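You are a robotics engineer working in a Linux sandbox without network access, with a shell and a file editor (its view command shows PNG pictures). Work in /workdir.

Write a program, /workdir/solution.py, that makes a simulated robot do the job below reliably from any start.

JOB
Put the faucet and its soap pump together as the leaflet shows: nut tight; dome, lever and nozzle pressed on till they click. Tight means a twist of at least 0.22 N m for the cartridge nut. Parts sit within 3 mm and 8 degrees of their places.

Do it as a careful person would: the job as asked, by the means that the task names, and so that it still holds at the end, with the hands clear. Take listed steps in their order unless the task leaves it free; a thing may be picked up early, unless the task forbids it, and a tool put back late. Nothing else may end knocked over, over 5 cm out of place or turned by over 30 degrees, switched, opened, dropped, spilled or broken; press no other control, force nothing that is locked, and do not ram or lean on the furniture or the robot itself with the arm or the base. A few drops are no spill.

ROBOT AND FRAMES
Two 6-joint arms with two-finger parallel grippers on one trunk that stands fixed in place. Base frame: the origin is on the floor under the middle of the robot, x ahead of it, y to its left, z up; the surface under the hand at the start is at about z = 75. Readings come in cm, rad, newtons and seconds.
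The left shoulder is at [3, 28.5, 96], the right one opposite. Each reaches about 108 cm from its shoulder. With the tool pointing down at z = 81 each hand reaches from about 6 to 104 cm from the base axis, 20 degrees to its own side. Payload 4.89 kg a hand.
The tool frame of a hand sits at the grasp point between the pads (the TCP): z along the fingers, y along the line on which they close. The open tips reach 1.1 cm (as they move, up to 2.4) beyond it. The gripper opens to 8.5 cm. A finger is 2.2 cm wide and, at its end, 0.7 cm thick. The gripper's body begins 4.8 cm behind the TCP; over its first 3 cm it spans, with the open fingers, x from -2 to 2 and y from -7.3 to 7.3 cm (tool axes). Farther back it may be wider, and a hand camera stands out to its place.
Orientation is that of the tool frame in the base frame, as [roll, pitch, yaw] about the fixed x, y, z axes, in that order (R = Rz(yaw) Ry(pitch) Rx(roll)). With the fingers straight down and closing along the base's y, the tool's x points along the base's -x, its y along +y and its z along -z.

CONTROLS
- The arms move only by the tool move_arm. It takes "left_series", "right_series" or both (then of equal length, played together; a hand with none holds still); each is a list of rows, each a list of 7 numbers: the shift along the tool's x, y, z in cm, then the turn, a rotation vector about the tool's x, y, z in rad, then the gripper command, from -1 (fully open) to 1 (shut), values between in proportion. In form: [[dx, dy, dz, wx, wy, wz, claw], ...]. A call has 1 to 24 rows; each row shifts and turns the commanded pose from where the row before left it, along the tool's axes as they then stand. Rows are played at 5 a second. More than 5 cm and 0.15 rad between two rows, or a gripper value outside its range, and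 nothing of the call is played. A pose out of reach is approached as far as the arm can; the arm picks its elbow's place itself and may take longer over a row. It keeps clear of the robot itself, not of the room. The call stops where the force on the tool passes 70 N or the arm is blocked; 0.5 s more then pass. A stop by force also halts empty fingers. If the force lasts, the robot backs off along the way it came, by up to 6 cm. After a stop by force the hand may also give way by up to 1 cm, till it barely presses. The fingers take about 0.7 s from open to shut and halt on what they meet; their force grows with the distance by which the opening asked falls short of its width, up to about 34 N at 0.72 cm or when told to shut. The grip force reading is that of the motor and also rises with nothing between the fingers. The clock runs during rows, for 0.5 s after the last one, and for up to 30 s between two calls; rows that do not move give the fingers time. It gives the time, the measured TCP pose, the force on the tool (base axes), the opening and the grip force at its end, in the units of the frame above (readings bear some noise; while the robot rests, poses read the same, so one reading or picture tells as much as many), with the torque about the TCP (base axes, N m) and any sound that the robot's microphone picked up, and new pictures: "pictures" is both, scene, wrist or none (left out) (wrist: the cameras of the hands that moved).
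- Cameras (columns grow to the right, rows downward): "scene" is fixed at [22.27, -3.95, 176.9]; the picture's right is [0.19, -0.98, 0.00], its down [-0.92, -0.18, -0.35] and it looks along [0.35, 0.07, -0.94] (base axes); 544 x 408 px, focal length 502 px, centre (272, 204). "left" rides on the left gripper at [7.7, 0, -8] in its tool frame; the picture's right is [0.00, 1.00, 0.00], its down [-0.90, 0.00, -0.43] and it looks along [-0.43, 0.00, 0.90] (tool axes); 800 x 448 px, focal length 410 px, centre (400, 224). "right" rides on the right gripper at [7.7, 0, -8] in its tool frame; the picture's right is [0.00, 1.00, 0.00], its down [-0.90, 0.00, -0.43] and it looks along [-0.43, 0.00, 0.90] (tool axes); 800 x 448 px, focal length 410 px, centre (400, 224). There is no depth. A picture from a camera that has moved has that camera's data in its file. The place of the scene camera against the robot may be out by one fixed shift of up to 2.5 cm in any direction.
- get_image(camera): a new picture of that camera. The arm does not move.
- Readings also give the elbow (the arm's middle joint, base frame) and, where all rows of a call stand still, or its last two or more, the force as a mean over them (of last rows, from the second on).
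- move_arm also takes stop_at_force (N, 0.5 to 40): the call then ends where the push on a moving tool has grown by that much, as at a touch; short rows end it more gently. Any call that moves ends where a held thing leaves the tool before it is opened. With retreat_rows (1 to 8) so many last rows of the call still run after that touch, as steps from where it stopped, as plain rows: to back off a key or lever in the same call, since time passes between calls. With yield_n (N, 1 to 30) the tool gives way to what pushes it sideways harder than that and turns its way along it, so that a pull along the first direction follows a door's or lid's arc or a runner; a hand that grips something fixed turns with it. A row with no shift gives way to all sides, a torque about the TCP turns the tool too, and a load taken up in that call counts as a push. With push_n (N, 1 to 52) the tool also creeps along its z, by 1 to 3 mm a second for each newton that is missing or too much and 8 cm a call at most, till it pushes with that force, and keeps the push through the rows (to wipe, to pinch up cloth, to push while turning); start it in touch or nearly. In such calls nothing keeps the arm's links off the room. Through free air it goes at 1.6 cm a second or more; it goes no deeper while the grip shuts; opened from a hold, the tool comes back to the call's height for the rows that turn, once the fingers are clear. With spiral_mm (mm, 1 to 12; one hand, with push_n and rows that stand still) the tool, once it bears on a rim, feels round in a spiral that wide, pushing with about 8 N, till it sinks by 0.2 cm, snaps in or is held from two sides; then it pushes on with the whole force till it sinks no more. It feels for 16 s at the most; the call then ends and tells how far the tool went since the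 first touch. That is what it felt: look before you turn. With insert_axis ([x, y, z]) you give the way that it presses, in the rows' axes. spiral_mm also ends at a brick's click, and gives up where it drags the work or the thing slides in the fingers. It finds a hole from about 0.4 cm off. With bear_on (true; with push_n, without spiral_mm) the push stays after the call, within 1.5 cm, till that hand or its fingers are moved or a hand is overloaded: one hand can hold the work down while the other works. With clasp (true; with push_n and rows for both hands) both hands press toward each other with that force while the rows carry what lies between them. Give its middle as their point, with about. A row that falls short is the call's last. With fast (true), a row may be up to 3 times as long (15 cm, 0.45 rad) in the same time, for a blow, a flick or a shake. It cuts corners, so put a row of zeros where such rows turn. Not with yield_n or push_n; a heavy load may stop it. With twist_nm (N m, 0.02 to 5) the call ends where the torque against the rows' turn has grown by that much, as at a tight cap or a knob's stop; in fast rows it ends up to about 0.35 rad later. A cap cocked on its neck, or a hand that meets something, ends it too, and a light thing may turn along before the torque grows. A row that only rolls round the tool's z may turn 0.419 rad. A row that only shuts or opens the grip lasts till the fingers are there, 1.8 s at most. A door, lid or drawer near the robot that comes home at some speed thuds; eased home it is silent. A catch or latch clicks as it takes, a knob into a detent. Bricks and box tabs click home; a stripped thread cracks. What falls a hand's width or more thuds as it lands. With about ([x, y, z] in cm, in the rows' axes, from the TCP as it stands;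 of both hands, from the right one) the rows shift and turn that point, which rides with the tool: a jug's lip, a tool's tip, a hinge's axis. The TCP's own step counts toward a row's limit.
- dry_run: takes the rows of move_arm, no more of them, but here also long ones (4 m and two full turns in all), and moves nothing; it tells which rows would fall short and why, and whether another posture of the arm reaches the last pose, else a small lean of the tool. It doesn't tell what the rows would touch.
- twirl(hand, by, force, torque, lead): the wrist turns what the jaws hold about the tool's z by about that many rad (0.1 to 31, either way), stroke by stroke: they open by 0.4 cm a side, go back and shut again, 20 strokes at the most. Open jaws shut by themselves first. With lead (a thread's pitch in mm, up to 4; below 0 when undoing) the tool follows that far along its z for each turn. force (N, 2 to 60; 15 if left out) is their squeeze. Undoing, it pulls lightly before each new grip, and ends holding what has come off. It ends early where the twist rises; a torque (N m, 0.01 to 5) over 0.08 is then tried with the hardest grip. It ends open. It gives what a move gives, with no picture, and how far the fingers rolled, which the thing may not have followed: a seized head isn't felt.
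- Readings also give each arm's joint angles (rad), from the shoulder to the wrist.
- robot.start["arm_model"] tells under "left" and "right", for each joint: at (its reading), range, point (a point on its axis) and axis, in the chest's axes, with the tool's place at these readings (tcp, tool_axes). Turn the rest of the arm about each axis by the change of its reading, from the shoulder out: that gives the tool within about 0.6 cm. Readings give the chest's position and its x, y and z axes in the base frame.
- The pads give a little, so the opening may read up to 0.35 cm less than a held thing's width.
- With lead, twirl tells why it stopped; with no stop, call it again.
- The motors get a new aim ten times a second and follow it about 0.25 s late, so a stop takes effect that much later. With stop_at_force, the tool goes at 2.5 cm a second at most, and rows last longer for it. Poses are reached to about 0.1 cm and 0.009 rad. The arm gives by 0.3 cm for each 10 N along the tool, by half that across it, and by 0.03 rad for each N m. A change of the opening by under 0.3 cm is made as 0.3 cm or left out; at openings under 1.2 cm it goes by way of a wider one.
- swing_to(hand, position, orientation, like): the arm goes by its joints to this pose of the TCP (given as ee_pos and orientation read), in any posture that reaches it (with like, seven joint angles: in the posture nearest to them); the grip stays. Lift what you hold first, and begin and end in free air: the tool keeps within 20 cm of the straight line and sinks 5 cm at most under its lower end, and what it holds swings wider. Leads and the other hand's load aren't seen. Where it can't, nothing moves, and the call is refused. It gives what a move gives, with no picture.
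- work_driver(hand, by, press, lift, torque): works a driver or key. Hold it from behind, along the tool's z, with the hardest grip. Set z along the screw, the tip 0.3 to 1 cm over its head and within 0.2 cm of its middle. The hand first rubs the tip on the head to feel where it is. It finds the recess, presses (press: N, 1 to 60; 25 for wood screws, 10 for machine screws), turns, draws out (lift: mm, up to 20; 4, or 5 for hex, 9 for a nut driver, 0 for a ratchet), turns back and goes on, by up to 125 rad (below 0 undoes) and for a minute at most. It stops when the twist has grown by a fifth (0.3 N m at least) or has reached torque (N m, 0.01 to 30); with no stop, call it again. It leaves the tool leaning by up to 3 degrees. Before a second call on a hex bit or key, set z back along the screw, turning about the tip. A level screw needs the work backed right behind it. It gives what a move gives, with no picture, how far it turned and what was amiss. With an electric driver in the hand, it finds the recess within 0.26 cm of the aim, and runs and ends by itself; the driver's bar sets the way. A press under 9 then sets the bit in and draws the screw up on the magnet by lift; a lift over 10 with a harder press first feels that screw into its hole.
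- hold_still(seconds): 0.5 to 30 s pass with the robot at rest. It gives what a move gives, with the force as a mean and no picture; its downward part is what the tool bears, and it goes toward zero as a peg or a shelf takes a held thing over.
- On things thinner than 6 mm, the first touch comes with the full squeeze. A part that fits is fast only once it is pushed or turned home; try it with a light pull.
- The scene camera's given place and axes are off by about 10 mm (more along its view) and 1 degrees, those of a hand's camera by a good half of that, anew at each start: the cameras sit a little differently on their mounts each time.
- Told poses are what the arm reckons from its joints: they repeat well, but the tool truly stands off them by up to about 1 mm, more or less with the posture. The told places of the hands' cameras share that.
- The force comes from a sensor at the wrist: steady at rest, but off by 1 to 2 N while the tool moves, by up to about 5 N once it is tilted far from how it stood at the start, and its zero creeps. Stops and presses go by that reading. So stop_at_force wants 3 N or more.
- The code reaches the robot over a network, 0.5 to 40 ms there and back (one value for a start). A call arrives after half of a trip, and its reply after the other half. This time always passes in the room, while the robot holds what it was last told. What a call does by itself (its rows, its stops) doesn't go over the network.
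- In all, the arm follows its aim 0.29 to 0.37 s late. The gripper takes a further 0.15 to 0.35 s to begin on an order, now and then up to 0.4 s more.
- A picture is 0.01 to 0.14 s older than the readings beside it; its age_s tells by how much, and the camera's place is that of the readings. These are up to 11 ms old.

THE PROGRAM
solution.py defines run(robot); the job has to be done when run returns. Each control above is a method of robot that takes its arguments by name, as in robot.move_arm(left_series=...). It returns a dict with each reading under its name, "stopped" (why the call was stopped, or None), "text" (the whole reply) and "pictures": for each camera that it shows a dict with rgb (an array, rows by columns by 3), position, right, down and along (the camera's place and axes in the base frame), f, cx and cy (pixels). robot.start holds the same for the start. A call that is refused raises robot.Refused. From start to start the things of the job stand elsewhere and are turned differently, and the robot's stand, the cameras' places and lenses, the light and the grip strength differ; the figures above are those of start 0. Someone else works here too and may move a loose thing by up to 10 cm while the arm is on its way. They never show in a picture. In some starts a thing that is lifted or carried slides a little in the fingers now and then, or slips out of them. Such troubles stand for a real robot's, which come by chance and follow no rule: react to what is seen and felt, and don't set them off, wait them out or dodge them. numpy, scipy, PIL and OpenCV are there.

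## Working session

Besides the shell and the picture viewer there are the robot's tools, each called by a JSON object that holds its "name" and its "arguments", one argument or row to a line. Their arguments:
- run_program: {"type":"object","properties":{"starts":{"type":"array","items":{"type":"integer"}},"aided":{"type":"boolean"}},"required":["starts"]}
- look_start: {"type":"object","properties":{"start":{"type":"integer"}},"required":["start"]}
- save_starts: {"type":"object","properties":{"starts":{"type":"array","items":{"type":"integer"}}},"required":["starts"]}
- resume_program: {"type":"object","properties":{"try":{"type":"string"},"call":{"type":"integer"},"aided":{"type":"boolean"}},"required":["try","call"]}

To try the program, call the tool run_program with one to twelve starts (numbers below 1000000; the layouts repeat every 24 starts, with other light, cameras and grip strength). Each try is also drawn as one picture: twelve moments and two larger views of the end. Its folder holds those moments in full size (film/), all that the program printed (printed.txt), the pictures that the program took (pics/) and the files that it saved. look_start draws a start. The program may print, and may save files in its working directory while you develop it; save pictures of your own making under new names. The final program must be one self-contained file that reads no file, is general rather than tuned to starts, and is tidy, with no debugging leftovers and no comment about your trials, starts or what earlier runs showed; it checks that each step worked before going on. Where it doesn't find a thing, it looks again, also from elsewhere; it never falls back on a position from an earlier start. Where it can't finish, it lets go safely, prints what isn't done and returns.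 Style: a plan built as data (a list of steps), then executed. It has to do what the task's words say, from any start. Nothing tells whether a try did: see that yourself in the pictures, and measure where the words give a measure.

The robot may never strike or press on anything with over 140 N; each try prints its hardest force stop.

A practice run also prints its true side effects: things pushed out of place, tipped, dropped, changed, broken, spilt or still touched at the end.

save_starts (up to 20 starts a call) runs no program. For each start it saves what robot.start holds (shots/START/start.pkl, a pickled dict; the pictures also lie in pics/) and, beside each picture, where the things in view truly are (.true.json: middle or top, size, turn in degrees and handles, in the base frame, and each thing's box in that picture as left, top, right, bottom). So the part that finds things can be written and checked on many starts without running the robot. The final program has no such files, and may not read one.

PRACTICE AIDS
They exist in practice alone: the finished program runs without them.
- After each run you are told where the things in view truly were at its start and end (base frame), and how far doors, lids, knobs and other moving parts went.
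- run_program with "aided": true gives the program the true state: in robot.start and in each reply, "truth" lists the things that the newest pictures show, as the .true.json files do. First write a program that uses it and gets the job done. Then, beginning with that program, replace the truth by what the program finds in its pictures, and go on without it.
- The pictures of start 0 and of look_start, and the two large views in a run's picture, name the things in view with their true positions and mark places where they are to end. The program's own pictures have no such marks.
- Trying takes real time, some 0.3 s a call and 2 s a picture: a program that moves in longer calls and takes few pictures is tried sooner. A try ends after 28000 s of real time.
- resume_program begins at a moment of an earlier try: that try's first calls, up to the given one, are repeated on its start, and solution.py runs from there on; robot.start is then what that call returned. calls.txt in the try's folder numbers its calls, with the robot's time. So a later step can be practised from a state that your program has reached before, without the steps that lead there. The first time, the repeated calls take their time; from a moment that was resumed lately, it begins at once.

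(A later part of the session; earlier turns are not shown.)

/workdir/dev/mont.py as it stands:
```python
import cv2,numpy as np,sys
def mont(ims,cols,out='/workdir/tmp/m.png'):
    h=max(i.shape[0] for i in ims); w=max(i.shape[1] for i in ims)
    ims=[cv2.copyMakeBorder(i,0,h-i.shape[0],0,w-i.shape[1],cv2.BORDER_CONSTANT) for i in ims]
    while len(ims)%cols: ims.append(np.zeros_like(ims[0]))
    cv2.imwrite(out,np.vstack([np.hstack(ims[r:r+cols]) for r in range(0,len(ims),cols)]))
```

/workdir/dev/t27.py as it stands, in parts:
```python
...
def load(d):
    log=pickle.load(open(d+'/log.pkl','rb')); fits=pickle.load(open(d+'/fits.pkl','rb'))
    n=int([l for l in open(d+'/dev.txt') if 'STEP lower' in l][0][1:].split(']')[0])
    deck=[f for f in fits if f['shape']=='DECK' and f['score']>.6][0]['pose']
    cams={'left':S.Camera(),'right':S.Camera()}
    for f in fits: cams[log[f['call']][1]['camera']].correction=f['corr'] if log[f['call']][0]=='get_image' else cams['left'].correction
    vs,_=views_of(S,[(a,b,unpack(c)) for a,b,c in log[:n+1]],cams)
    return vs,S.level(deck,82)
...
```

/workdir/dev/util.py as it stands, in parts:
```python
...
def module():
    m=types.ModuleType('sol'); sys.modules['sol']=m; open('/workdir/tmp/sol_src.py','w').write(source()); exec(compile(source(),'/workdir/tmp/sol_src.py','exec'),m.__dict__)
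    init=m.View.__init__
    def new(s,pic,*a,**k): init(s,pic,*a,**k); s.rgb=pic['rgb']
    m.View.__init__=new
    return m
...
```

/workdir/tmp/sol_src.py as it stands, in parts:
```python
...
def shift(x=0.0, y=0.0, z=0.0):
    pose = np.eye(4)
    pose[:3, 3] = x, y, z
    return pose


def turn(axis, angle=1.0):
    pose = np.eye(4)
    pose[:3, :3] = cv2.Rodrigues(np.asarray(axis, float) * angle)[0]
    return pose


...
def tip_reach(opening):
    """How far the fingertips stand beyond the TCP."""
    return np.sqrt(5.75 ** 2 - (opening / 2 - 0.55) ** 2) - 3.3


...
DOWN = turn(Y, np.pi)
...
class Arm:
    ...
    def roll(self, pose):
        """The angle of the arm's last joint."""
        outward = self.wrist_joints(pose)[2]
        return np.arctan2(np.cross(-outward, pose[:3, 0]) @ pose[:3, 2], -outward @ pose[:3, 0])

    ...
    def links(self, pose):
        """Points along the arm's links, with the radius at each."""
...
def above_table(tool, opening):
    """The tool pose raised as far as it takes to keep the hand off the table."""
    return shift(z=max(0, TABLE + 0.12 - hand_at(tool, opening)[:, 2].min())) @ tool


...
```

```bash
cd /workdir && cat dev/p3_vision.py
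```

```text
# -------------------------------------------------------------------------------------- vision

BINS = 8
CELL = 0.3
LEVEL = 0.4


@dataclass(eq=False)
class Thing:
    """A shape at a pose, with how well the pictures bear it out (0 to 1)."""
    shape: Shape
    pose: np.ndarray
    score: float = 0.0

    @property
    def middle(self):
        return carry(self.pose, self.shape.middle)

    @property
    def skin(self):
        return carry(self.pose, self.shape.skin)

    def hides(self, points, eye):
        back = inverse(self.pose)
        return self.shape.hides(carry(back, points), carry(back, eye))

    def distance(self, points):
        return self.shape.distance(carry(inverse(self.pose), points))


@dataclass
class Camera:
    """How a hand camera truly sits against its told place."""
    correction: np.ndarray = field(default_factory=lambda: np.eye(4))


def ramp(values, zero, one):
    return np.clip((values - zero) / (one - zero), 0, 1)


def edge_strength(tensor, nx, ny):
    """The gradient along a normal, less what runs across it."""
    along = tensor[..., 0] * nx * nx + 2 * tensor[..., 1] * nx * ny + tensor[..., 2] * ny * ny
    return np.sqrt(np.maximum(3 * along - 2 * (tensor[..., 0] + tensor[..., 2]), 0))


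def saturate(strength):
    return strength ** 2 / (strength ** 2 + 49)


class View:
    """One picture of a hand camera, turned into edge and tint evidence."""

    def __init__(self, picture, camera, tool, opening):
        self.camera, self.tool = camera, tool
        self.told = shift(*picture["position"])
        self.told[:3, :3] = Rotation.from_matrix(np.c_[picture["right"], picture["down"], picture["along"]]).as_matrix()
        self.focal, self.centre = picture["f"], np.array([picture["cx"], picture["cy"]]) - 0.5
        self.fingers = Thing(fingers(round(opening, 1)), tool)
        rgb = cv2.GaussianBlur(np.asarray(picture["rgb"], np.float32), (0, 0), 0.8)
        self.size = np.array(rgb.shape[1::-1])
        layers = np.dstack([rgb, 2 * rgb[..., 1] - rgb[..., 0] - rgb[..., 2]])
        gx, gy = (cv2.Sobel(layers, -1, dx, 1 - dx, scale=1 / 8) for dx in (1, 0))
        light = cv2.GaussianBlur(rgb[..., 1], (0, 0), 6)
        gain = 220 / (light + 60) * (1 + 2.5 * ramp(light, 205, 235))   # edges fade in shade and in glare
        self.tensor = np.dstack([(a * b).sum(2) * gain ** 2 for a, b in ((gx, gx), (gx, gy), (gy, gy))])
        red, green, blue = np.log(rgb + 8).transpose(2, 0, 1)
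        greenness, warmth = green - (red + blue) / 2, red - blue
        bench = ramp(greenness, 0.04, 0.08) * ramp(abs(warmth), 0.45, 0.3)
        warmth = warmth - (np.median(warmth[bench > 0.9]) if np.any(bench > 0.9) else 0)
        plain = (1 - bench) * ramp(abs(warmth), 0.35, 0.2)
        glare = ramp(rgb.min(2), 195, 225)
        tints = {BRASS: np.maximum(ramp(warmth, 0.45, 0.8), 0.7 * glare), BLUE: ramp(warmth, -0.25, -0.55),
                 PLAIN: np.maximum(plain, 0.7 * glare), BENCH: np.maximum(bench, 0.6 * glare),
                 WOOD: np.maximum(ramp(warmth, 0.12, 0.25) * ramp(warmth, 1.1, 0.8), 0.6 * glare)}
        self.tints = np.dstack([(255 * tints[tint]).astype(np.uint8) for tint in sorted(tints)])

    @property
    def pose(self):
        return self.told @ self.camera.correction

    @property
    def eye(self):
        return self.pose[:3, 3]

    def project(self, points):
        local = carry(inverse(self.pose), points)
        return local[..., :2] / np.maximum(local[..., 2:], 0.5) * self.focal + self.centre

    def holds(self, pixels, margin=2):
        return np.all((pixels > margin) & (pixels < self.size - 1 - margin), axis=-1)

    def shows(self, points, screens=()):
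        """Which points lie in the picture, behind neither the fingers nor a screen."""
        seen = self.holds(self.project(points))
        for screen in (self.fingers, *screens):
            if seen.any():
                seen[seen] = ~screen.hides(points[seen], self.eye)
        return seen

    def share_of(self, thing, screens=()):
        return self.shows(thin(thing.skin, 40), screens).mean()

    def tint_at(self, points, tints):
        pixels = np.rint(self.project(points)).astype(int)
        return self.tints[pixels[:, 1], pixels[:, 0], tints] / 255

    def outline(self, thing, screens=()):
        """The thing's edge samples that show here, in its own frame."""
        points, directions = thing.shape.edges(carry(inverse(thing.pose), self.eye))
        seen = self.shows(carry(thing.pose, points), screens)
        return points[seen], directions[seen]

    def match(self, points, directions, width):
        """For edge samples: their picture normals, the offsets of the edges near them, and trust in those."""
        pixels = self.project(points)
        along = self.project(points + 0.01 * directions) - pixels
        normals = np.c_[-along[:, 1], along[:, 0]] / (norm(along)[:, None] + 1e-12)
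        steps = np.arange(-int(2.5 * width + 2), int(2.5 * width + 2) + 0.1, 0.5 if width < 3 else 1.0)
        probes = (pixels[:, None] + steps[:, None] * normals[:, None]).astype(np.float32)
        strength = edge_strength(cv2.remap(self.tensor, probes, None, cv2.INTER_CUBIC), normals[:, :1], normals[:, 1:])
        before, here, after = strength[:, :-2], strength[:, 1:-1], strength[:, 2:]
        peak = (here > before) & (here >= after)
        fraction = np.where(peak, 0.5 * (before - after) / np.minimum(before - 2 * here + after, -1e-6), 0)
        offsets = steps[1:-1] + fraction * (steps[1] - steps[0])
        weights = peak * saturate(here) * np.exp(-0.5 * (offsets / width) ** 2)
        total = weights.sum(1)
        return normals, (weights * offsets).sum(1) / (total + 1e-9), np.minimum(total, 1)

    def open_area(self, screens, height):
        """A picture mask of where points at this height are not covered by the fingers or a screen."""
        mask = np.full(self.size[::-1], 255, np.uint8)
        for screen in (self.fingers, *screens):
            for solid in screen.shape.solids:
                points = carry(screen.pose, solid.skin(2.0))
                points = points[(points[:, 2] > height + 0.3) & (carry(inverse(self.pose), points)[:, 2] > 0.5)]
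                if len(points) > 2:
                    cv2.fillConvexPoly(mask, cv2.convexHull(self.project(points).astype(np.int32)), 0)
        return cv2.erode(mask, np.ones((5, 5), np.uint8))

    def level_edges(self):
        """For each direction bin, how near each pixel is to a level edge that runs that way."""
        pose = self.pose
        spot = pose[:3, 3] + pose[:3, 2] * (pose[2, 3] - TABLE) / max(-pose[2, 2], 0.3)
        size = 2 * max(1, round(0.1 * self.focal / norm(spot - pose[:3, 3]))) + 1
        maps = []
        for angle in np.arange(BINS) * np.pi / BINS:
            dx, dy = self.project(spot + turn(Z, angle)[:3, 0]) - self.project(spot)
            strength = edge_strength(self.tensor, *np.float32([-dy, dx] / np.hypot(dx, dy)))
            maps.append(cv2.dilate((255 * saturate(0.7 * strength)).astype(np.uint8), np.ones((size, size), np.uint8)))
        return np.dstack(maps)


def fit(thing, views, slack, widths, screens=(), axes=None, camera=None):
    """The thing moved till its edges lie on those in the views.

    slack is how far it may shift along and turn about the axes (of the base, by default); widths are
    the search ranges in pixels, one for each round. A given camera is calibrated along the way.
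    """
    pivot = shift(*thing.middle) if axes is None else axes
    stiffness = 1 / np.r_[slack, [1.0] * 3, [0.02] * 3] ** 2
    twist, moved = np.zeros(6), thing
    for round_, width in enumerate(widths):
        if round_ % 3 == 0:
            outlines = [view.outline(moved, screens) for view in views]
        state = np.r_[twist, np.zeros(6) if camera is None else to_twist(camera.correction)]
        hessian, pull = np.diag(stiffness), -stiffness * state
        for view, (points, directions) in zip(views, outlines):
            if len(points) == 0:
                continue
            points = carry(moved.pose, points)
            normals, offsets, trust = view.match(points, directions @ moved.pose[:3, :3].T, width)
            local = carry(inverse(view.pose), points)
            slope = np.c_[normals, -np.sum(normals * local[:, :2], axis=1) / local[:, 2]] * view.focal / local[:, 2:]
            slope_at_pivot = slope @ view.pose[:3, :3].T @ pivot[:3, :3]
            jacobian = np.c_[slope_at_pivot, np.cross(carry(inverse(pivot), points) - twist[:3], slope_at_pivot),
                             np.c_[slope, np.cross(local, slope)] * -float(view.camera is camera)]
            weighted = jacobian.T * (trust / (trust + 0.3) / (3 * max(width, 1)) ** 2)
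            hessian, pull = hessian + weighted @ jacobian, pull + weighted @ offsets
        step = np.linalg.solve(hessian, pull)
        twist = np.r_[twist[:3] + step[:3], rotvec(turn(step[3:6]) @ turn(twist[3:]))]
        moved = Thing(thing.shape, pivot @ from_twist(twist) @ inverse(pivot) @ thing.pose)
        if camera is not None:
            camera.correction = camera.correction @ from_twist(step[6:])
    moved.score = support(moved, views, screens)
    return moved


def support(thing, views, screens=(), rivals=()):
    """How well the views show the thing's edges and tints, from 0 to 1; edges that the rivals explain do not count."""
    edges, tints = [], []
    for view in views:
        points, directions = view.outline(thing, screens)
        for rival in rivals:
            theirs = carry(rival.pose, rival.shape.edges(carry(inverse(rival.pose), view.eye), 0.08)[0])
            apart = cKDTree(view.project(theirs[view.shows(theirs, set(rivals) - {rival})])).query(
                view.project(carry(thing.pose, points)))[0] > 0.18 * view.focal / norm(thing.middle - view.eye)
            points, directions = points[apart], directions[apart]
        if len(points):
            width = max(1.0, 0.06 * view.focal / norm(thing.middle - view.eye))
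            edges.append(view.match(carry(thing.pose, points), directions @ thing.pose[:3, :3].T, width)[2])
        points, kinds = top_face(thing)
        seen = view.shows(points, (thing, *screens))
        tints.append(view.tint_at(points[seen], kinds[seen]))
    if sum(map(len, edges)) < 20 or sum(map(len, tints)) < 3:
        return 0.0
    return np.concatenate(edges).mean() * (0.4 + 0.6 * np.concatenate(tints).mean())


def top_face(thing):
    """Points well inside what shows of a thing from straight above, with their tints."""
    skin = thing.skin
    low, high = skin.min(0), skin.max(0)
    step = np.clip(np.sqrt(np.prod((high - low)[:2])) / 14, 0.2, 1.5)
    grid = np.mgrid[low[0]:high[0]:step, low[1]:high[1]:step].reshape(2, -1).T
    points = np.c_[grid, np.full(len(grid), high[2] + 0.1)]
    live = np.arange(len(points))
    while len(live):
        drop = thing.distance(points[live])
        points[live, 2] -= np.where(drop > 0.02, np.maximum(drop, 0.06), 0)
        live = live[(drop > 0.02) & (points[live, 2] > low[2])]
    points = points[thing.distance(points - 0.18 * Z) < -0.08]
    local = carry(inverse(thing.pose), points)
    nearest = np.argmin([solid.distance(local) for solid in thing.shape.solids], axis=0)
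    return points, np.array([solid.tint for solid in thing.shape.solids])[nearest]


class Atlas:
    """The views laid over each other on a grid of the table, one map for each height."""

    def __init__(self, views, low, high, screens=(), rim=13.0):
        self.views, self.screens = views, screens
        self.rim = int(rim / CELL) + 1
        self.origin = np.asarray(low, float)[:2]
        self.cells = np.ceil((np.asarray(high)[:2] - self.origin) / CELL).astype(int) + 1
        self.evidence = [np.dstack([view.level_edges(), view.tints]) for view in views]
        self.maps = {}

    def level(self, index):
        if index not in self.maps:
            height = TABLE + index * LEVEL
            grid = np.indices(self.cells + 2 * self.rim).transpose(1, 2, 0) - self.rim
            points = np.dstack([self.origin + CELL * grid, np.full(grid.shape[:2], height)])
            total = np.zeros((*grid.shape[:2], self.evidence[0].shape[2]), np.float32)
            weights = np.zeros(grid.shape[:2], np.float32)
            for view, evidence in zip(self.views, self.evidence):
                pixels = view.project(points).astype(np.float32)
                steepness = (view.eye[2] - height) / norm(view.eye - points)
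                weight = cv2.remap(view.open_area(self.screens, height), pixels, None, cv2.INTER_NEAREST) / 255
                weight = (weight * steepness ** 4).astype(np.float32)
                total += weight[..., None] * cv2.remap(evidence, pixels, None, cv2.INTER_NEAREST)
                weights += weight
            mean = (total + 0.05 * 70) / (weights[..., None] + 0.05)
            self.maps[index] = np.ascontiguousarray(mean.transpose(2, 0, 1).astype(np.uint16))
        return self.maps[index]

    def mean(self, points, channels):
        """For each cell, the mean evidence at the points if they were laid down there."""
        total = np.zeros(self.cells, np.uint16)
        corners = np.rint(points[:, :2] / CELL).astype(int) + self.rim
        levels = np.rint((points[:, 2] - TABLE) / LEVEL).astype(int)
        for (i, j), level, channel in zip(corners, levels, channels):
            total += self.level(level)[channel, i:i + self.cells[0], j:j + self.cells[1]]
        return total.astype(np.float32) / (255 * max(len(points), 1))

    def search(self, shape, rests, yaws, count, possible=lambda thing: True):
        """The likeliest few places of the shape in one of its resting poses."""
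        found = []
        for rest in rests:
            rest = shift(*-carry(rest, shape.middle)[:2]) @ rest
            points, directions = shape.edges(carry(inverse(rest), (TABLE + 300) * Z))
            points, directions = carry(rest, points), directions @ rest[:3, :3].T
            level = np.flatnonzero(abs(directions[:, 2]) < 0.6)
            level = thin(level, 120)
            points, angles = points[level], heading(directions[level].T)
            face, kinds = (thin(column, 30) for column in top_face(Thing(shape, rest)))
            best, best_yaw = np.zeros(self.cells, np.float32), np.zeros(self.cells)
            for yaw in yaws:
                bins = np.rint((angles + yaw) * BINS / np.pi).astype(int) % BINS
                edges = self.mean(carry(turn(Z, yaw), points), bins)
                score = edges * (0.3 + 0.7 * self.mean(carry(turn(Z, yaw), face), BINS + kinds))
                best_yaw[score > best] = yaw
                best = np.maximum(best, score)
            peaks = np.argwhere(best == cv2.dilate(best, np.ones((7, 7), np.uint8)))
            highest = peaks[np.argsort(-best[tuple(peaks.T)])[:200]]
            found += [(best[i, j], i, j, best_yaw[i, j], rest) for i, j in highest]
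        likely = (Thing(shape, shift(*(self.origin + CELL * np.array([i, j]))) @ turn(Z, yaw) @ rest, score)
                  for score, i, j, yaw, rest in sorted(found, key=lambda place: -place[0]))
        return list(itertools.islice(filter(possible, likely), count))


def gap(points, things, enough=6.0):
    """The least distance from the points to any of the things, up to enough."""
    for thing in things:
        near = points[norm(points - thing.middle) < thing.shape.reach + enough]
        if len(near):
            enough = min(enough, thing.distance(near).min())
    return enough


def overlaps(thing, others):
    skin = thin(thing.skin, 150)
    return any(np.mean(other.distance(skin) < 0.1) > 0.2 for other in others
               if norm(other.middle - thing.middle) < other.shape.reach + thing.shape.reach)


def thin(items, count):
    return items[np.linspace(0, len(items) - 1, min(count, len(items))).astype(int)]


def all_yaws(shape):
    return np.linspace(-np.pi, np.pi, int(2 * np.pi * shape.reach / 0.45), endpoint=False)
```

```bash
cd /workdir && ls runs/034_start1015/pics/*.png | sed 's/.*\///' | head -60 | tr '\n' ' '; sed -n 76,140p runs/034_start1015/calls.txt | tr '\n' ';'; cd dev; python3 - <<'E'
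import cv2,glob,numpy as np
ims=[]
for n in (106,83):
    f=glob.glob(f'/workdir/runs/034_start1015/pics/{n:03d}_*.png')[0]; im=cv2.imread(f)[::-1,::-1]
    ims.append((255*(im/255.)**0.6).astype(np.uint8))
cv2.imwrite('/workdir/tmp/m.png',np.vstack(ims))
E
```

```text
000_left.png 000_right.png 000_scene.png 004_right.png 006_right.png 009_right.png 011_right.png 015_right.png 017_right.png 020_right.png 022_right.png 027_left.png 030_left.png 032_left.png 035_left.png 037_left.png 040_left.png 042_left.png 046_left.png 049_left.png 053_right.png 055_right.png 058_right.png 062_right.png 069_right.png 076_right.png 079_right.png 083_right.png 089_right.png 097_right.png 099_right.png 102_right.png 106_right.png 108_right.png 110_right.png 112_right.png 115_right.png 117_right.png 121_right.png 123_right.png 125_right.png 129_right.png 131_right.png 133_right.png 136_right.png 140_right.png 146_right.png 154_right.png 156_right.png 158_right.png 160_right.png 164_right.png 166_right.png 168_right.png 170_right.png 174_left.png 177_left.png 179_left.png 181_left.png 183_left.png 76 213.5 s move_arm;77 219.1 s move_arm;78 220.1 s move_arm;79 220.2 s get_image;80 224.5 s move_arm;81 224.6 s get_image;82 229.0 s move_arm;83 229.0 s get_image;84 237.3 s move_arm;85 242.1 s move_arm;86 242.1 s get_image;87 246.6 s move_arm;88 246.6 s get_image;89 249.2 s move_arm;90 249.2 s get_image;91 254.2 s move_arm;92 254.2 s get_image;93 258.6 s move_arm;94 258.6 s get_image;95 263.0 s move_arm;96 263.1 s get_image;97 271.5 s move_arm;98 273.5 s move_arm;99 273.6 s get_image;100 278.0 s move_arm;101 278.0 s get_image;102 282.4 s move_arm;103 282.4 s get_image;104 292.1 s move_arm;105 295.1 s move_arm;106 295.2 s get_image;107 299.6 s move_arm;108 299.6 s get_image;109 304.0 s move_arm;110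 304.0 s get_image;111 312.4 s move_arm;112 312.4 s get_image;113 313.6 s move_arm;114 316.9 s move_arm;115 318.6 s move_arm;116 318.6 s get_image;117 320.7 s move_arm;118 322.8 s move_arm;119 328.3 s move_arm;120 330.6 s move_arm;121 330.6 s get_image;122 331.9 s move_arm;123 333.2 s move_arm;124 335.8 s move_arm;125 355.3 s move_arm;126 357.0 s move_arm;127 358.9 s move_arm;128 358.9 s get_image;129 361.4 s move_arm;130 361.4 s get_image;131 364.8 s move_arm;132 364.8 s get_image;133 368.2 s move_arm;134 368.2 s get_image;135 373.8 s move_arm;136 376.3 s move_arm;137 376.3 s get_image;138 379.1 s move_arm;139 379.2 s get_image;140 382.3 s move_arm;
```

View /workdir/tmp/m.png

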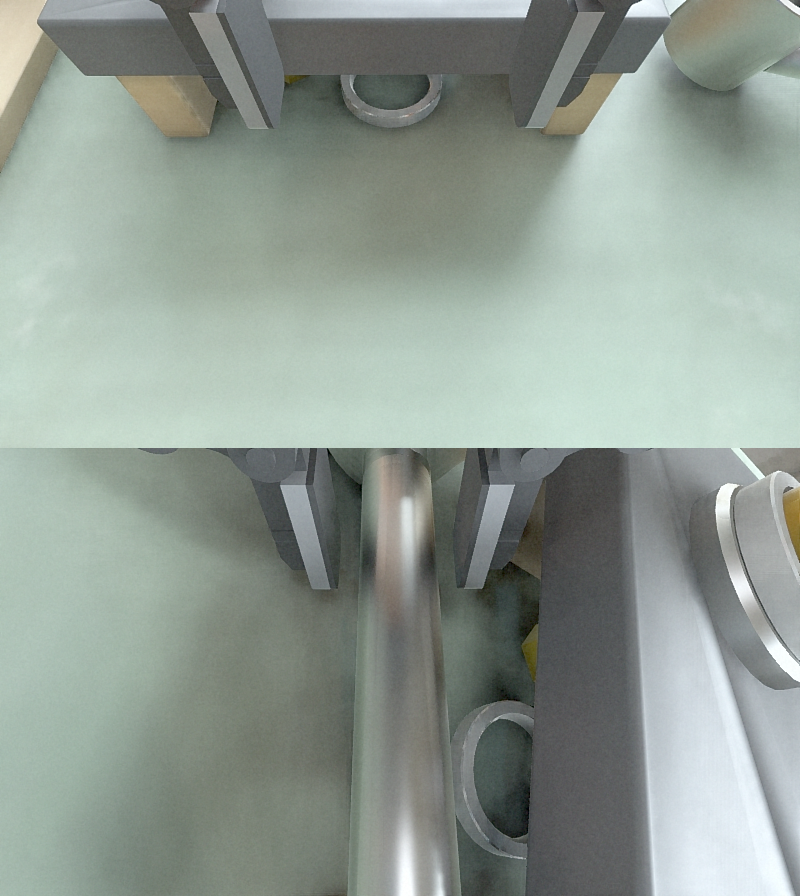

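```bash
cd /workdir/dev && cat > t32.py <<'E'
from util import *
S=module()
st=pickle.load(open(glob.glob('/workdir/shots/0/start.pkl')[0],'rb'))
class R: start=st
a=S.Arm(R,'right')
print('tool',a.tool_length,'wrist',a.wrist,'offsets',a.offsets,'upper',a.upper,a.fore)
m=st['arm_model']['right']; print(np.array(m['range']), m['at'])
for deg in (45,52,60,67,75):
    th=np.radians(deg)
    tool=S.shift(69.8,-1.5,75.4)@S.turn(S.Y,-th)@S.turn(S.Z,np.pi)@S.DOWN@S.shift(z=-S.tip_reach(5.15)); tool=S.above_table(tool,5.15)
    p,r=a.links(tool); print(deg,tool[:3,2],tool[:3,0],'lowest link',(p[:,2]-r).min()-75, p[np.argmin(p[:,2]-r)],'roll',a.roll(tool))
E
python3 t32.py; cat ../build.sh; cat summ.py | head -30
```

```text
tool 24.198585999999988 wrist 9.998451999999995 offsets [np.float64(13.800841), np.float64(0.6955159999999977), np.float64(13.396202)] upper 42.494113418963394 39.1946182530204
[[-2.97  2.97]
 [-1.66  1.95]
 [ 0.    0.  ]
 [ 0.03  2.86]
 [-1.15  4.76]
 [-2.97  2.97]
 [-3.05  3.05]] [0.05585, -0.10769, 0.0, 1.74777, 1.63991, 1.56696, 0.05794]
45 [ 0.71  0.   -0.71] [ 0.71 -0.    0.71] lowest link 6.979115654949709 [43.32 -5.89 86.58] roll -2.766694746560174
52 [ 0.79  0.   -0.62] [ 0.62 -0.    0.79] lowest link 3.6569668948472582 [42.13 -5.54 83.26] roll -2.798455842719716
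60 [ 0.87  0.   -0.5 ] [ 0.5  -0.    0.87] lowest link -0.3376644802730908 [41.3  -4.97 79.26] roll -2.8477746003696938
67 [ 0.92  0.   -0.39] [ 0.39 -0.    0.92] lowest link -3.9332084272128753 [41.05 -4.34 75.67] roll -2.9025416167404847
75 [ 0.97  0.   -0.26] [ 0.26 -0.    0.97] lowest link -6.884717771251388 [41.35 -3.46 72.72] roll -2.9774225533586143
#!/bin/sh
# dev build: ./build.sh ; final build: ./build.sh final
cd /workdir; if [ "$1" = final ]; then cat dev/p[0-9]_*.py > solution.py; else cat dev/p[0-9]_*.py dev/rec.py > solution.py; fi; python -m py_compile solution.py
import sys,glob,re
for d in sorted(glob.glob(f'/workdir/runs/{sys.argv[1]}*'),key=lambda d:int(d.split('start')[1])):
    try: L=open(d+'/dev.txt').read().split('\n')
    except Exception: print(d,'no log'); continue
    calls=open(d+'/calls.txt').read().strip().split('\n')[-1]
    print('==',d.split('/')[-1],calls[:14],'snaps',sum('snap' in l for l in L))
    last=''
    for l in L:
        if 'CHOOSE' in l: last=' '.join(l.split('CHOOSE')[1].split(' at ')[0].split())
        if 'TROUBLE' in l: print('   ',l.replace('TROUBLE ','')[:110],'|',last)
        if 'thud' in l or 'crack' in l: print('   ',l[:6],'heard',re.findall('thud|crack',l))
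    err=[l for l in L if re.match(r'^\S*(Error|Refused|Exception)',l)]
    if err: print('    EXC',err[-1][:200])
```

```bash
cd /workdir && ./build.sh
```

```text
(no output)
```

{"name": "run_program", "arguments": {
  "starts": [1031,1032,1033,1034,1035,1036]
}}

```text
start 1031: the program ran to its end; ended at 697 s after 277 calls; force stops 0; side effects: none; picture: runs/036_start1031/film.png
truly, at the start (base frame, cm): bearing ring middle [62.7, -30.2, 75.4], turned -105.0 degrees; bearing ring middle [45.1, -36.0, 75.4], turned -180.0 degrees; swivel spout middle [55.7, 7.6, 80.4], turned -66.0 degrees; faucet cartridge middle [72.8, -35.2, 78.2], turned -143.0 degrees; soap pump middle [61.8, 23.8, 77.9], turned -152.0 degrees; cartridge nut middle [47.8, -27.1, 75.9], turned 37.0 degrees; dome cover middle [65.7, -43.7, 76.3], turned 92.0 degrees; faucet lever middle [76.3, -44.9, 76.9], turned -24.0 degrees; pump nozzle middle [52.3, 20.9, 76.2], turned 136.0 degrees; spout rest middle [56.0, 7.7, 77.5], turned -66.0 degrees; kick board clip middle [58.8, -50.5, 75.7], turned -90.0 degrees; oak kick board middle [53.0, -59.9, 80.4], turned -180.0 degrees; pump block middle [63.4, 20.4, 76.0], turned -87.0 degrees; kick board clip middle [45.8, -50.5, 75.7], turned -90.0 degrees; board rest middle [53.0, -59.2, 76.3], turned 180.0 degrees
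truly, at the end (base frame, cm): bearing ring middle [56.5, -6.5, 88.7], turned -98.0 degrees; bearing ring middle [56.5, -6.5, 83.2], turned -152.0 degrees; swivel spout middle [49.1, -6.3, 87.6], turned -91.0 degrees; soap pump middle [56.4, -17.5, 83.1], turned -163.0 degrees; dome cover middle [56.5, -6.5, 90.4], turned 116.0 degrees; faucet lever middle [53.3, -6.6, 94.0], turned -89.0 degrees; pump nozzle middle [54.2, -17.6, 85.8], turned -88.0 degrees; oak kick board middle [53.0, -59.9, 80.4], turned -180.0 degrees; kick board clip middle [45.8, -50.5, 75.7], turned -90.0 degrees; kick board clip middle [58.8, -50.5, 75.7], turned -90.0 degrees; board rest middle [53.0, -59.2, 76.3], turned 180.0 degrees; pump block middle [63.4, 20.4, 76.0], turned -87.0 degrees
The faucet and its soap pump are assembled.

start 1032: the program ran to its end; ended at 770 s after 296 calls; force stops 0; side effects: none; picture: runs/036_start1032/film.png
truly, at the start (base frame, cm): bearing ring middle [49.0, -3.9, 75.4], turned -63.0 degrees; bearing ring middle [51.8, -35.0, 75.4], turned -160.0 degrees; swivel spout middle [67.5, 8.0, 78.3], turned -107.0 degrees; faucet cartridge middle [82.8, -29.0, 78.2], turned 67.0 degrees; soap pump middle [48.2, 22.6, 77.9], turned 20.0 degrees; cartridge nut middle [58.3, -7.4, 75.9], turned -45.0 degrees; dome cover middle [60.1, -20.3, 76.3], turned -117.0 degrees; faucet lever middle [74.2, -35.7, 76.9], turned -142.0 degrees; pump nozzle middle [51.8, 3.9, 76.2], turned 97.0 degrees; spout rest middle [65.7, 11.9, 77.5], turned -87.0 degrees; pump block middle [72.0, 25.5, 76.0], turned -90.0 degrees; kick board clip middle [55.8, -45.5, 75.7], turned -90.0 degrees; kick board clip middle [68.8, -45.5, 75.7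], turned -90.0 degrees; oak kick board middle [63.0, -54.9, 80.4], turned -180.0 degrees
truly, at the end (base frame, cm): bearing ring middle [66.5, -1.5, 88.7], turned -63.0 degrees; bearing ring middle [66.5, -1.5, 83.2], turned -150.0 degrees; swivel spout middle [59.1, -1.5, 87.6], turned -90.0 degrees; soap pump middle [66.5, -12.4, 83.1], turned 15.0 degrees; dome cover middle [66.5, -1.5, 90.4], turned -117.0 degrees; faucet lever middle [63.4, -1.4, 94.0], turned -91.0 degrees; pump nozzle middle [64.2, -12.4, 85.8], turned -90.0 degrees; oak kick board middle [63.0, -54.9, 80.4], turned -180.0 degrees; kick board clip middle [55.8, -45.5, 75.7], turned -90.0 degrees; board rest middle [63.0, -54.2, 76.3], turned 180.0 degrees; kick board clip middle [68.8, -45.5, 75.7], turned -90.0 degrees
The faucet and its soap pump are assembled.

start 1033: the program ran to its end; ended at 688 s after 265 calls; force stops 0; side effects: none; picture: runs/036_start1033/film.png
truly, at the start (base frame, cm): bearing ring middle [37.7, -14.4, 75.4], turned 147.0 degrees; bearing ring middle [38.0, -36.0, 75.4], turned -5.0 degrees; swivel spout middle [43.7, 23.7, 78.6], turned -86.0 degrees; faucet cartridge middle [63.9, -9.7, 78.2], turned 45.0 degrees; soap pump middle [70.1, 8.2, 77.9], turned -24.0 degrees; cartridge nut middle [45.0, 1.4, 75.9], turned 40.0 degrees; dome cover middle [51.1, -19.8, 76.3], turned -112.0 degrees; faucet lever middle [72.5, -29.1, 76.9], turned -142.0 degrees; pump nozzle middle [47.8, 33.2, 76.2], turned 12.0 degrees; pump block middle [62.0, 30.5, 76.0], turned -90.0 degrees; spout rest middle [56.0, 20.5, 77.5], turned -90.0 degrees; faucet leaflet middle [82.9, 0.0, 88.3], turned -90.0 degrees
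truly, at the end (base frame, cm): bearing ring middle [56.5, 3.4, 88.7], turned 176.0 degrees; bearing ring middle [56.5, 3.5, 83.2], turned 26.0 degrees; swivel spout middle [49.1, 3.4, 87.7], turned -90.0 degrees; soap pump middle [56.5, -7.4, 83.1], turned -26.0 degrees; dome cover middle [56.5, 3.5, 90.4], turned -82.0 degrees; faucet lever middle [53.3, 3.4, 94.0], turned -90.0 degrees; pump nozzle middle [54.2, -7.4, 85.8], turned -92.0 degrees; oak kick board middle [53.0, -49.9, 80.4], turned -180.0 degrees; board rest middle [53.0, -49.2, 76.3], turned 180.0 degrees; kick board clip middle [45.8, -40.5, 75.7], turned -90.0 degrees; kick board clip middle [58.8, -40.5, 75.7], turned -90.0 degrees; pump block middle [62.0, 30.5, 76.0], turned -90.0 degrees; cabinet floor panel middle [53.0, -70.5, 76.9], turned -90.0 degrees; spout rest middle [56.0, 20.5, 77.5], turned -90.0 degrees
The faucet and its soap pump are assembled.

start 1034: the program ran to its end; ended at 824 s after 303 calls; force stops 0; side effects: none; picture: runs/036_start1034/film.png
truly, at the start (base frame, cm): bearing ring middle [82.4, 7.3, 75.4], turned 26.0 degrees; bearing ring middle [93.3, 24.4, 75.4], turned -3.0 degrees; swivel spout middle [86.9, 5.4, 77.9], turned 139.0 degrees; faucet cartridge middle [77.6, 29.6, 78.2], turned 85.0 degrees; soap pump middle [65.7, 0.2, 77.9], turned -133.0 degrees; cartridge nut middle [85.5, 28.8, 75.9], turned 57.0 degrees; dome cover middle [63.7, 23.5, 76.3], turned -22.0 degrees; faucet lever middle [73.8, 38.4, 76.9], turned 108.0 degrees; pump nozzle middle [80.4, -21.0, 76.2], turned 160.0 degrees; pump block middle [68.0, -20.5, 76.0], turned 90.0 degrees; faucet leaflet middle [45.2, 0.0, 88.3], turned 91.0 degrees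; spout rest middle [74.0, -10.5, 77.5], turned 90.0 degrees
truly, at the end (base frame, cm): bearing ring middle [73.6, 6.5, 88.7], turned 62.0 degrees; bearing ring middle [73.5, 6.5, 83.2], turned -1.0 degrees; swivel spout middle [80.9, 6.7, 87.6], turned 92.0 degrees; soap pump middle [73.5, 17.5, 83.1], turned -111.0 degrees; dome cover middle [73.5, 6.5, 90.4], turned -20.0 degrees; faucet lever middle [76.6, 6.5, 94.0], turned 89.0 degrees; pump nozzle middle [75.8, 17.5, 85.8], turned 90.0 degrees; kick board clip middle [71.2, 50.5, 75.7], turned 90.0 degrees; oak kick board middle [77.0, 59.9, 80.4], turned 0.0 degrees; plinth leaflet middle [46.1, 80.5, 88.3], turned 90.0 degrees
The faucet and its soap pump are assembled.

start 1035: the program ran to its end; ended at 694 s after 267 calls; force stops 0; side effects: none; picture: runs/036_start1035/film.png
truly, at the start (base frame, cm): bearing ring middle [58.8, -30.5, 75.4], turned 115.0 degrees; bearing ring middle [59.0, -43.2, 75.4], turned 165.0 degrees; swivel spout middle [52.9, 10.3, 77.9], turned -70.0 degrees; faucet cartridge middle [76.6, -44.1, 78.2], turned -138.0 degrees; soap pump middle [75.2, -18.5, 77.9], turned -25.0 degrees; cartridge nut middle [67.1, -44.5, 75.9], turned 85.0 degrees; dome cover middle [53.5, -19.1, 76.3], turned 105.0 degrees; faucet lever middle [86.5, -48.2, 76.9], turned 28.0 degrees; pump nozzle middle [76.5, -8.8, 76.2], turned 173.0 degrees; spout rest middle [66.0, 0.5, 77.5], turned -90.0 degrees; pump block middle [72.0, 10.5, 76.0], turned -90.0 degrees
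truly, at the end (base frame, cm): bearing ring middle [66.5, -16.5, 88.7], turned 116.0 degrees; bearing ring middle [66.5, -16.5, 83.2], turned -160.0 degrees; swivel spout middle [59.1, -16.4, 87.6], turned -90.0 degrees; faucet cartridge middle [66.3, -16.5, 90.2], turned -90.0 degrees; soap pump middle [66.5, -27.5, 83.1], turned -33.0 degrees; cartridge nut middle [66.5, -16.5, 90.1], turned 101.0 degrees; dome cover middle [66.5, -16.5, 90.4], turned 104.0 degrees; faucet lever middle [63.4, -16.5, 94.0], turned -89.0 degrees; pump nozzle middle [64.2, -27.5, 85.8], turned -90.0 degrees; kick board clip middle [55.9, -60.5, 75.7], turned -90.0 degrees; oak kick board middle [63.0, -69.9, 80.4], turned -180.0 degrees; kick board clip middle [68.9, -60.5, 75.7], turned -90.0 degrees; board rest middle [63.0, -69.2, 76.3], turned -180.0 degrees
The faucet and its soap pump are assembled.

start 1036: the program ran to its end; ended at 696 s after 260 calls; force stops 0; side effects: none; picture: runs/036_start1036/film.png
truly, at the start (base frame, cm): bearing ring middle [42.5, -6.0, 75.4], turned 70.0 degrees; bearing ring middle [79.4, -40.5, 75.4], turned 85.0 degrees; swivel spout middle [43.7, 2.5, 76.9], turned 134.0 degrees; faucet cartridge middle [44.0, -34.1, 78.2], turned -148.0 degrees; soap pump middle [72.6, 27.3, 77.9], turned 166.0 degrees; cartridge nut middle [47.8, -24.3, 75.9], turned -63.0 degrees; dome cover middle [64.2, -28.3, 76.3], turned -96.0 degrees; faucet lever middle [80.6, -28.5, 76.9], turned 69.0 degrees; pump nozzle middle [52.1, 26.3, 76.2], turned 58.0 degrees; faucet leaflet middle [83.4, 0.9, 88.3], turned -87.0 degrees; spout rest middle [56.0, 15.5, 77.5], turned -90.0 degrees; pump block middle [62.0, 25.5,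 76.0], turned -90.0 degrees; kick board clip middle [58.8, -45.5, 75.7], turned -90.0 degrees; kick board clip middle [45.8, -45.5, 75.7], turned -90.0 degrees; oak kick board middle [53.0, -54.9, 80.4], turned -180.0 degrees
truly, at the end (base frame, cm): bearing ring middle [56.5, -1.5, 88.7], turned 70.0 degrees; bearing ring middle [56.5, -1.5, 83.2], turned 117.0 degrees; swivel spout middle [49.1, -1.5, 87.6], turned -90.0 degrees; soap pump middle [56.5, -12.4, 83.1], turned 161.0 degrees; dome cover middle [56.5, -1.5, 90.4], turned -63.0 degrees; faucet lever middle [53.4, -1.5, 94.0], turned -90.0 degrees; pump nozzle middle [54.2, -12.4, 85.8], turned -91.0 degrees; oak kick board middle [53.0, -54.9, 80.4], turned -180.0 degrees; kick board clip middle [45.8, -45.5, 75.7], turned -90.0 degrees; kick board clip middle [58.8, -45.5, 75.7], turned -90.0 degrees; board rest middle [53.0, -54.2, 76.3], turned 180.0 degrees; pump block middle [62.0, 25.5, 76.0], turned -90.0 degrees
The faucet and its soap pump are assembled.
```

```bash
cd /workdir; md5sum solution.py runs/036_start10*/solution.py; ls runs/036_start1031; python3 dev/summ.py 036
```

```text
3fe8ca3f2360572398427910c98c5986  solution.py
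3fe8ca3f2360572398427910c98c5986  runs/036_start1031/solution.py
3fe8ca3f2360572398427910c98c5986  runs/036_start1032/solution.py
3fe8ca3f2360572398427910c98c5986  runs/036_start1033/solution.py
3fe8ca3f2360572398427910c98c5986  runs/036_start1034/solution.py
3fe8ca3f2360572398427910c98c5986  runs/036_start1035/solution.py
3fe8ca3f2360572398427910c98c5986  runs/036_start1036/solution.py
calls.txt
dev.txt
film
film.png
fits.pkl
log.pkl
pics
printed.txt
solution.py
== 036_start1031 277 696.7 s mo snaps 3
    [126] the part slipped out of the fingers | cartridge nut right cost 2.4
    [175] the dome is no longer between the fingers | dome right cost 2.7
== 036_start1032 296 770.0 s mo snaps 3
    [50] the bearing ring is no longer between the fingers | bearing ring right cost 2.9
== 036_start1033 265 688.4 s mo snaps 3
== 036_start1034 303 824.1 s mo snaps 3
== 036_start1035 267 694.1 s mo snaps 3
    [50] the bearing ring is no longer between the fingers | bearing ring right cost 2.9
== 036_start1036 260 695.9 s mo snaps 3
```

{"name": "run_program", "arguments": {
  "starts": [1037,1038,1039,1040,1041,1042]
}}

```text
start 1037: the program ran to its end; ended at 755 s after 274 calls; force stops 0; side effects: none; picture: runs/037_start1037/film.png
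truly, at the start (base frame, cm): bearing ring middle [50.7, -3.9, 75.4], turned -140.0 degrees; bearing ring middle [42.3, 11.9, 75.4], turned 104.0 degrees; swivel spout middle [73.1, 10.9, 77.9], turned -174.0 degrees; faucet cartridge middle [52.2, 5.4, 78.2], turned 1.0 degrees; soap pump middle [47.9, 37.4, 77.9], turned -179.0 degrees; cartridge nut middle [86.9, -32.2, 75.9], turned 74.0 degrees; dome cover middle [52.0, -19.3, 76.3], turned 168.0 degrees; faucet lever middle [65.2, -19.3, 76.9], turned -86.0 degrees; pump nozzle middle [49.0, 16.1, 76.2], turned 169.0 degrees; spout rest middle [61.0, 25.5, 77.5], turned -90.0 degrees; pump block middle [67.0, 35.5, 76.0], turned -90.0 degrees; kick board clip middle [50.8, -35.5, 75.7], turned -90.0 degrees; kick board clip middle [63.8, -35.5, 75.7], turned -90.0 degrees; oak kick board middle [58.0, -44.9, 80.4], turned -180.0 degrees
truly, at the end (base frame, cm): bearing ring middle [61.5, 8.5, 88.7], turned -140.0 degrees; bearing ring middle [61.5, 8.5, 83.2], turned 105.0 degrees; swivel spout middle [54.1, 8.6, 87.6], turned -90.0 degrees; soap pump middle [61.5, -2.4, 83.1], turned 173.0 degrees; dome cover middle [61.5, 8.5, 90.4], turned -162.0 degrees; faucet lever middle [58.4, 8.5, 94.0], turned -90.0 degrees; pump nozzle middle [59.2, -2.5, 85.8], turned -89.0 degrees; oak kick board middle [58.0, -44.9, 80.4], turned -180.0 degrees; board rest middle [58.0, -44.2, 76.3], turned -180.0 degrees; kick board clip middle [50.8, -35.5, 75.7], turned -90.0 degrees; kick board clip middle [63.8, -35.5, 75.7], turned -90.0 degrees; pump block middle [67.0, 35.5, 76.0], turned -90.0 degrees; cabinet floor panel middle [58.0, -65.5, 76.9], turned -90.0 degrees; spout rest middle [61.0, 25.5, 77.5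], turned -90.0 degrees
The faucet and its soap pump are assembled.

start 1038: the program ran to its end; ended at 752 s after 286 calls; force stops 0; side effects: none; picture: runs/037_start1038/film.png
truly, at the start (base frame, cm): bearing ring middle [65.8, -22.8, 75.4], turned 99.0 degrees; bearing ring middle [80.7, -17.3, 75.4], turned 159.0 degrees; swivel spout middle [70.0, 21.0, 80.4], turned -86.0 degrees; faucet cartridge middle [56.8, 10.6, 78.2], turned -34.0 degrees; soap pump middle [65.3, 12.2, 77.9], turned 142.0 degrees; cartridge nut middle [56.8, -10.8, 75.9], turned 0.0 degrees; dome cover middle [85.1, -38.3, 76.3], turned -117.0 degrees; faucet lever middle [80.6, -26.5, 76.9], turned -105.0 degrees; pump nozzle middle [81.0, -2.7, 76.2], turned -173.0 degrees; spout rest middle [70.3, 21.0, 77.5], turned -86.0 degrees; kick board clip middle [60.8, -40.5, 75.7], turned -90.0 degrees; oak kick board middle [68.0, -49.9, 80.4], turned -180.0 degrees; pump block middle [77.0, 30.5, 76.0], turned -90.0 degrees; board rest middle [68.0, -49.2, 76.3], turned 180.0 degrees; kick board clip middle [73.8, -40.5, 75.7], turned -90.0 degrees
truly, at the end (base frame, cm): bearing ring middle [71.4, 3.5, 83.2], turned 125.0 degrees; bearing ring middle [71.5, 3.5, 88.7], turned -171.0 degrees; swivel spout middle [64.1, 3.4, 87.6], turned -89.0 degrees; soap pump middle [71.4, -7.5, 83.1], turned 168.0 degrees; dome cover middle [71.5, 3.5, 90.4], turned -84.0 degrees; faucet lever middle [68.3, 3.6, 94.0], turned -92.0 degrees; pump nozzle middle [69.1, -7.5, 85.8], turned -90.0 degrees; oak kick board middle [68.0, -49.9, 80.4], turned -180.0 degrees; kick board clip middle [60.8, -40.5, 75.7], turned -90.0 degrees; board rest middle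 [68.0, -49.2, 76.3], turned 180.0 degrees; kick board clip middle [73.8, -40.5, 75.7], turned -90.0 degrees
The faucet and its soap pump are assembled.

start 1039: the program ran to its end; ended at 805 s after 328 calls; force stops 0; side effects: none; picture: runs/037_start1039/film.png
truly, at the start (base frame, cm): bearing ring middle [62.0, -2.1, 75.4], turned 142.0 degrees; bearing ring middle [64.1, -25.0, 75.4], turned -138.0 degrees; swivel spout middle [63.0, 1.0, 77.9], turned 7.0 degrees; faucet cartridge middle [54.7, -21.2, 78.2], turned 11.0 degrees; soap pump middle [66.6, 32.9, 77.9], turned -111.0 degrees; cartridge nut middle [79.2, -16.5, 75.9], turned -73.0 degrees; dome cover middle [83.3, 5.8, 76.3], turned 121.0 degrees; faucet lever middle [89.2, -28.4, 76.9], turned -35.0 degrees; pump nozzle middle [53.0, 15.4, 76.2], turned -12.0 degrees; pump block middle [77.0, 30.5, 76.0], turned -90.0 degrees
truly, at the end (base frame, cm): bearing ring middle [71.5, 3.4, 88.7], turned 121.0 degrees; bearing ring middle [71.5, 3.5, 83.2], turned -108.0 degrees; swivel spout middle [64.1, 3.5, 87.6], turned -90.0 degrees; soap pump middle [71.5, -7.5, 83.1], turned -108.0 degrees; dome cover middle [71.5, 3.5, 90.4], turned 121.0 degrees; faucet lever middle [68.4, 3.5, 94.0], turned -90.0 degrees; pump nozzle middle [69.2, -7.3, 85.8], turned -93.0 degrees; oak kick board middle [68.0, -49.9, 80.4], turned -180.0 degrees; kick board clip middle [60.8, -40.5, 75.7], turned -90.0 degrees; board rest middle [68.0, -49.2, 76.3], turned 180.0 degrees; kick board clip middle [73.8, -40.5, 75.7], turned -90.0 degrees
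The faucet and its soap pump are assembled.

start 1040: the program ran to its end; ended at 662 s after 265 calls; force stops 0; side effects: none; picture: runs/037_start1040/film.png
truly, at the start (base frame, cm): bearing ring middle [52.2, -29.6, 75.4], turned -142.0 degrees; bearing ring middle [55.8, -19.5, 75.4], turned -141.0 degrees; swivel spout middle [54.2, 2.7, 77.9], turned -162.0 degrees; faucet cartridge middle [46.9, -7.0, 78.2], turned -33.0 degrees; soap pump middle [75.7, -4.0, 77.9], turned 20.0 degrees; cartridge nut middle [74.7, -23.0, 75.9], turned 67.0 degrees; dome cover middle [62.2, -32.3, 76.3], turned 56.0 degrees; faucet lever middle [51.0, -44.7, 76.9], turned 61.0 degrees; pump nozzle middle [46.7, 3.5, 76.2], turned -136.0 degrees; kick board clip middle [55.8, -55.5, 75.7], turned -90.0 degrees; spout rest middle [66.8, 6.7, 77.5], turned -92.0 degrees
truly, at the end (base frame, cm): bearing ring middle [66.5, -11.5, 88.7], turned -142.0 degrees; swivel spout middle [59.1, -11.6, 87.6], turned -89.0 degrees; soap pump middle [66.4, -22.5, 83.1], turned 44.0 degrees; cartridge nut middle [66.5, -11.5, 90.1], turned 50.0 degrees; dome cover middle [66.5, -11.5, 90.4], turned 55.0 degrees; faucet lever middle [63.4, -11.4, 94.0], turned -91.0 degrees; pump nozzle middle [64.2, -22.6, 85.8], turned -88.0 degrees; kick board clip middle [55.8, -55.5, 75.7], turned -90.0 degrees; oak kick board middle [63.0, -64.9, 80.4], turned -180.0 degrees; kick board clip middle [68.8, -55.5, 75.7], turned -90.0 degrees; board rest middle [63.0, -64.2, 76.3], turned 180.0 degrees
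The faucet and its soap pump are assembled.

start 1041: the program ran to its end; ended at 911 s after 317 calls; force stops 0; side effects: none; picture: runs/037_start1041/film.png
truly, at the start (base frame, cm): bearing ring middle [63.3, 5.8, 75.4], turned 120.0 degrees; bearing ring middle [81.8, 7.3, 75.4], turned 48.0 degrees; swivel spout middle [81.8, -15.5, 78.6], turned 123.0 degrees; faucet cartridge middle [95.2, -3.8, 78.2], turned -18.0 degrees; soap pump middle [79.3, -30.2, 77.9], turned -136.0 degrees; cartridge nut middle [81.7, 33.0, 75.9], turned -120.0 degrees; dome cover middle [63.6, 29.1, 76.3], turned -66.0 degrees; faucet lever middle [75.1, 20.7, 76.9], turned 80.0 degrees; pump nozzle middle [65.6, -9.0, 76.2], turned 59.0 degrees; pump block middle [68.0, -30.5, 76.0], turned 90.0 degrees; faucet leaflet middle [45.3, -1.6, 88.3], turned 90.0 degrees; spout rest middle [74.4, -20.6, 77.5], turned 95.0 degrees
truly, at the end (base frame, cm): bearing ring middle [73.5, -3.5, 83.2], turned 120.0 degrees; swivel spout middle [80.9, -3.5, 87.6], turned 90.0 degrees; soap pump middle [73.5, 7.4, 83.1], turned -97.0 degrees; dome cover middle [73.5, -3.5, 90.4], turned -90.0 degrees; faucet lever middle [76.7, -3.6, 94.0], turned 89.0 degrees; pump nozzle middle [75.8, 7.4, 85.8], turned 89.0 degrees; plinth leaflet middle [46.1, 70.5, 88.3], turned 90.0 degrees; oak kick board middle [77.0, 49.9, 80.4], turned 0.0 degrees; kick board clip middle [71.2, 40.5, 75.7], turned 90.0 degrees; pump block middle [68.0, -30.5, 76.0], turned 90.0 degrees; board rest middle [77.0, 49.2, 76.3], turned 0.0 degrees
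The faucet and its soap pump are assembled.

start 1042: the program ran to its end; ended at 780 s after 297 calls; force stops 0; side effects: none; picture: runs/037_start1042/film.png
truly, at the start (base frame, cm): bearing ring middle [46.0, -9.1, 75.4], turned -55.0 degrees; bearing ring middle [94.0, -33.2, 75.4], turned 48.0 degrees; swivel spout middle [58.7, 3.6, 78.3], turned 165.0 degrees; faucet cartridge middle [73.3, -20.3, 78.2], turned 87.0 degrees; soap pump middle [76.9, 11.0, 77.9], turned -51.0 degrees; cartridge nut middle [54.3, -29.2, 75.9], turned -68.0 degrees; dome cover middle [56.5, -19.1, 76.3], turned 93.0 degrees; faucet lever middle [72.0, -30.6, 76.9], turned 90.0 degrees; pump nozzle middle [52.1, 20.2, 76.2], turned 150.0 degrees; spout rest middle [58.4, 5.6, 77.5], turned -58.0 degrees; pump block middle [72.0, 20.5, 76.0], turned -90.0 degrees
truly, at the end (base frame, cm): bearing ring middle [66.5, -6.5, 83.2], turned -55.0 degrees; bearing ring middle [66.5, -6.5, 88.7], turned 78.0 degrees; swivel spout middle [59.1, -6.3, 87.6], turned -91.0 degrees; soap pump middle [66.5, -17.5, 83.1], turned -34.0 degrees; dome cover middle [66.5, -6.5, 90.4], turned 96.0 degrees; faucet lever middle [63.4, -6.5, 94.0], turned -90.0 degrees; pump nozzle middle [64.2, -17.6, 85.8], turned -88.0 degrees; oak kick board middle [63.0, -59.9, 80.4], turned -180.0 degrees; kick board clip middle [55.8, -50.5, 75.7], turned -90.0 degrees; board rest middle [63.0, -59.2, 76.3], turned 180.0 degrees; kick board clip middle [68.8, -50.5, 75.7], turned -90.0 degrees
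The faucet and its soap pump are assembled.
```

```bash
cd /workdir; python3 dev/summ.py 037
```

```text
== 037_start1037 274 755.3 s mo snaps 3
== 037_start1038 286 751.9 s mo snaps 3
== 037_start1039 328 805.2 s mo snaps 3
    [165] the part slipped out of the fingers | cartridge nut right cost 3.4
    [262] the part slipped out of the fingers | soap pump left cost 2.9
== 037_start1040 265 662.4 s mo snaps 3
    [178] the part slipped out of the fingers | lever right cost 3.4
== 037_start1041 317 910.8 s mo snaps 3
    [94] the spout is no longer between the fingers | spout right cost 6.2
    [111] the spout is no longer between the fingers | spout right cost 6.3
== 037_start1042 297 780.2 s mo snaps 3
    [122] the cartridge or something near it lies differently than it seemed | cartridge right cost 9.7
    [212] the lever is no longer between the fingers | lever right cost 3.9
```

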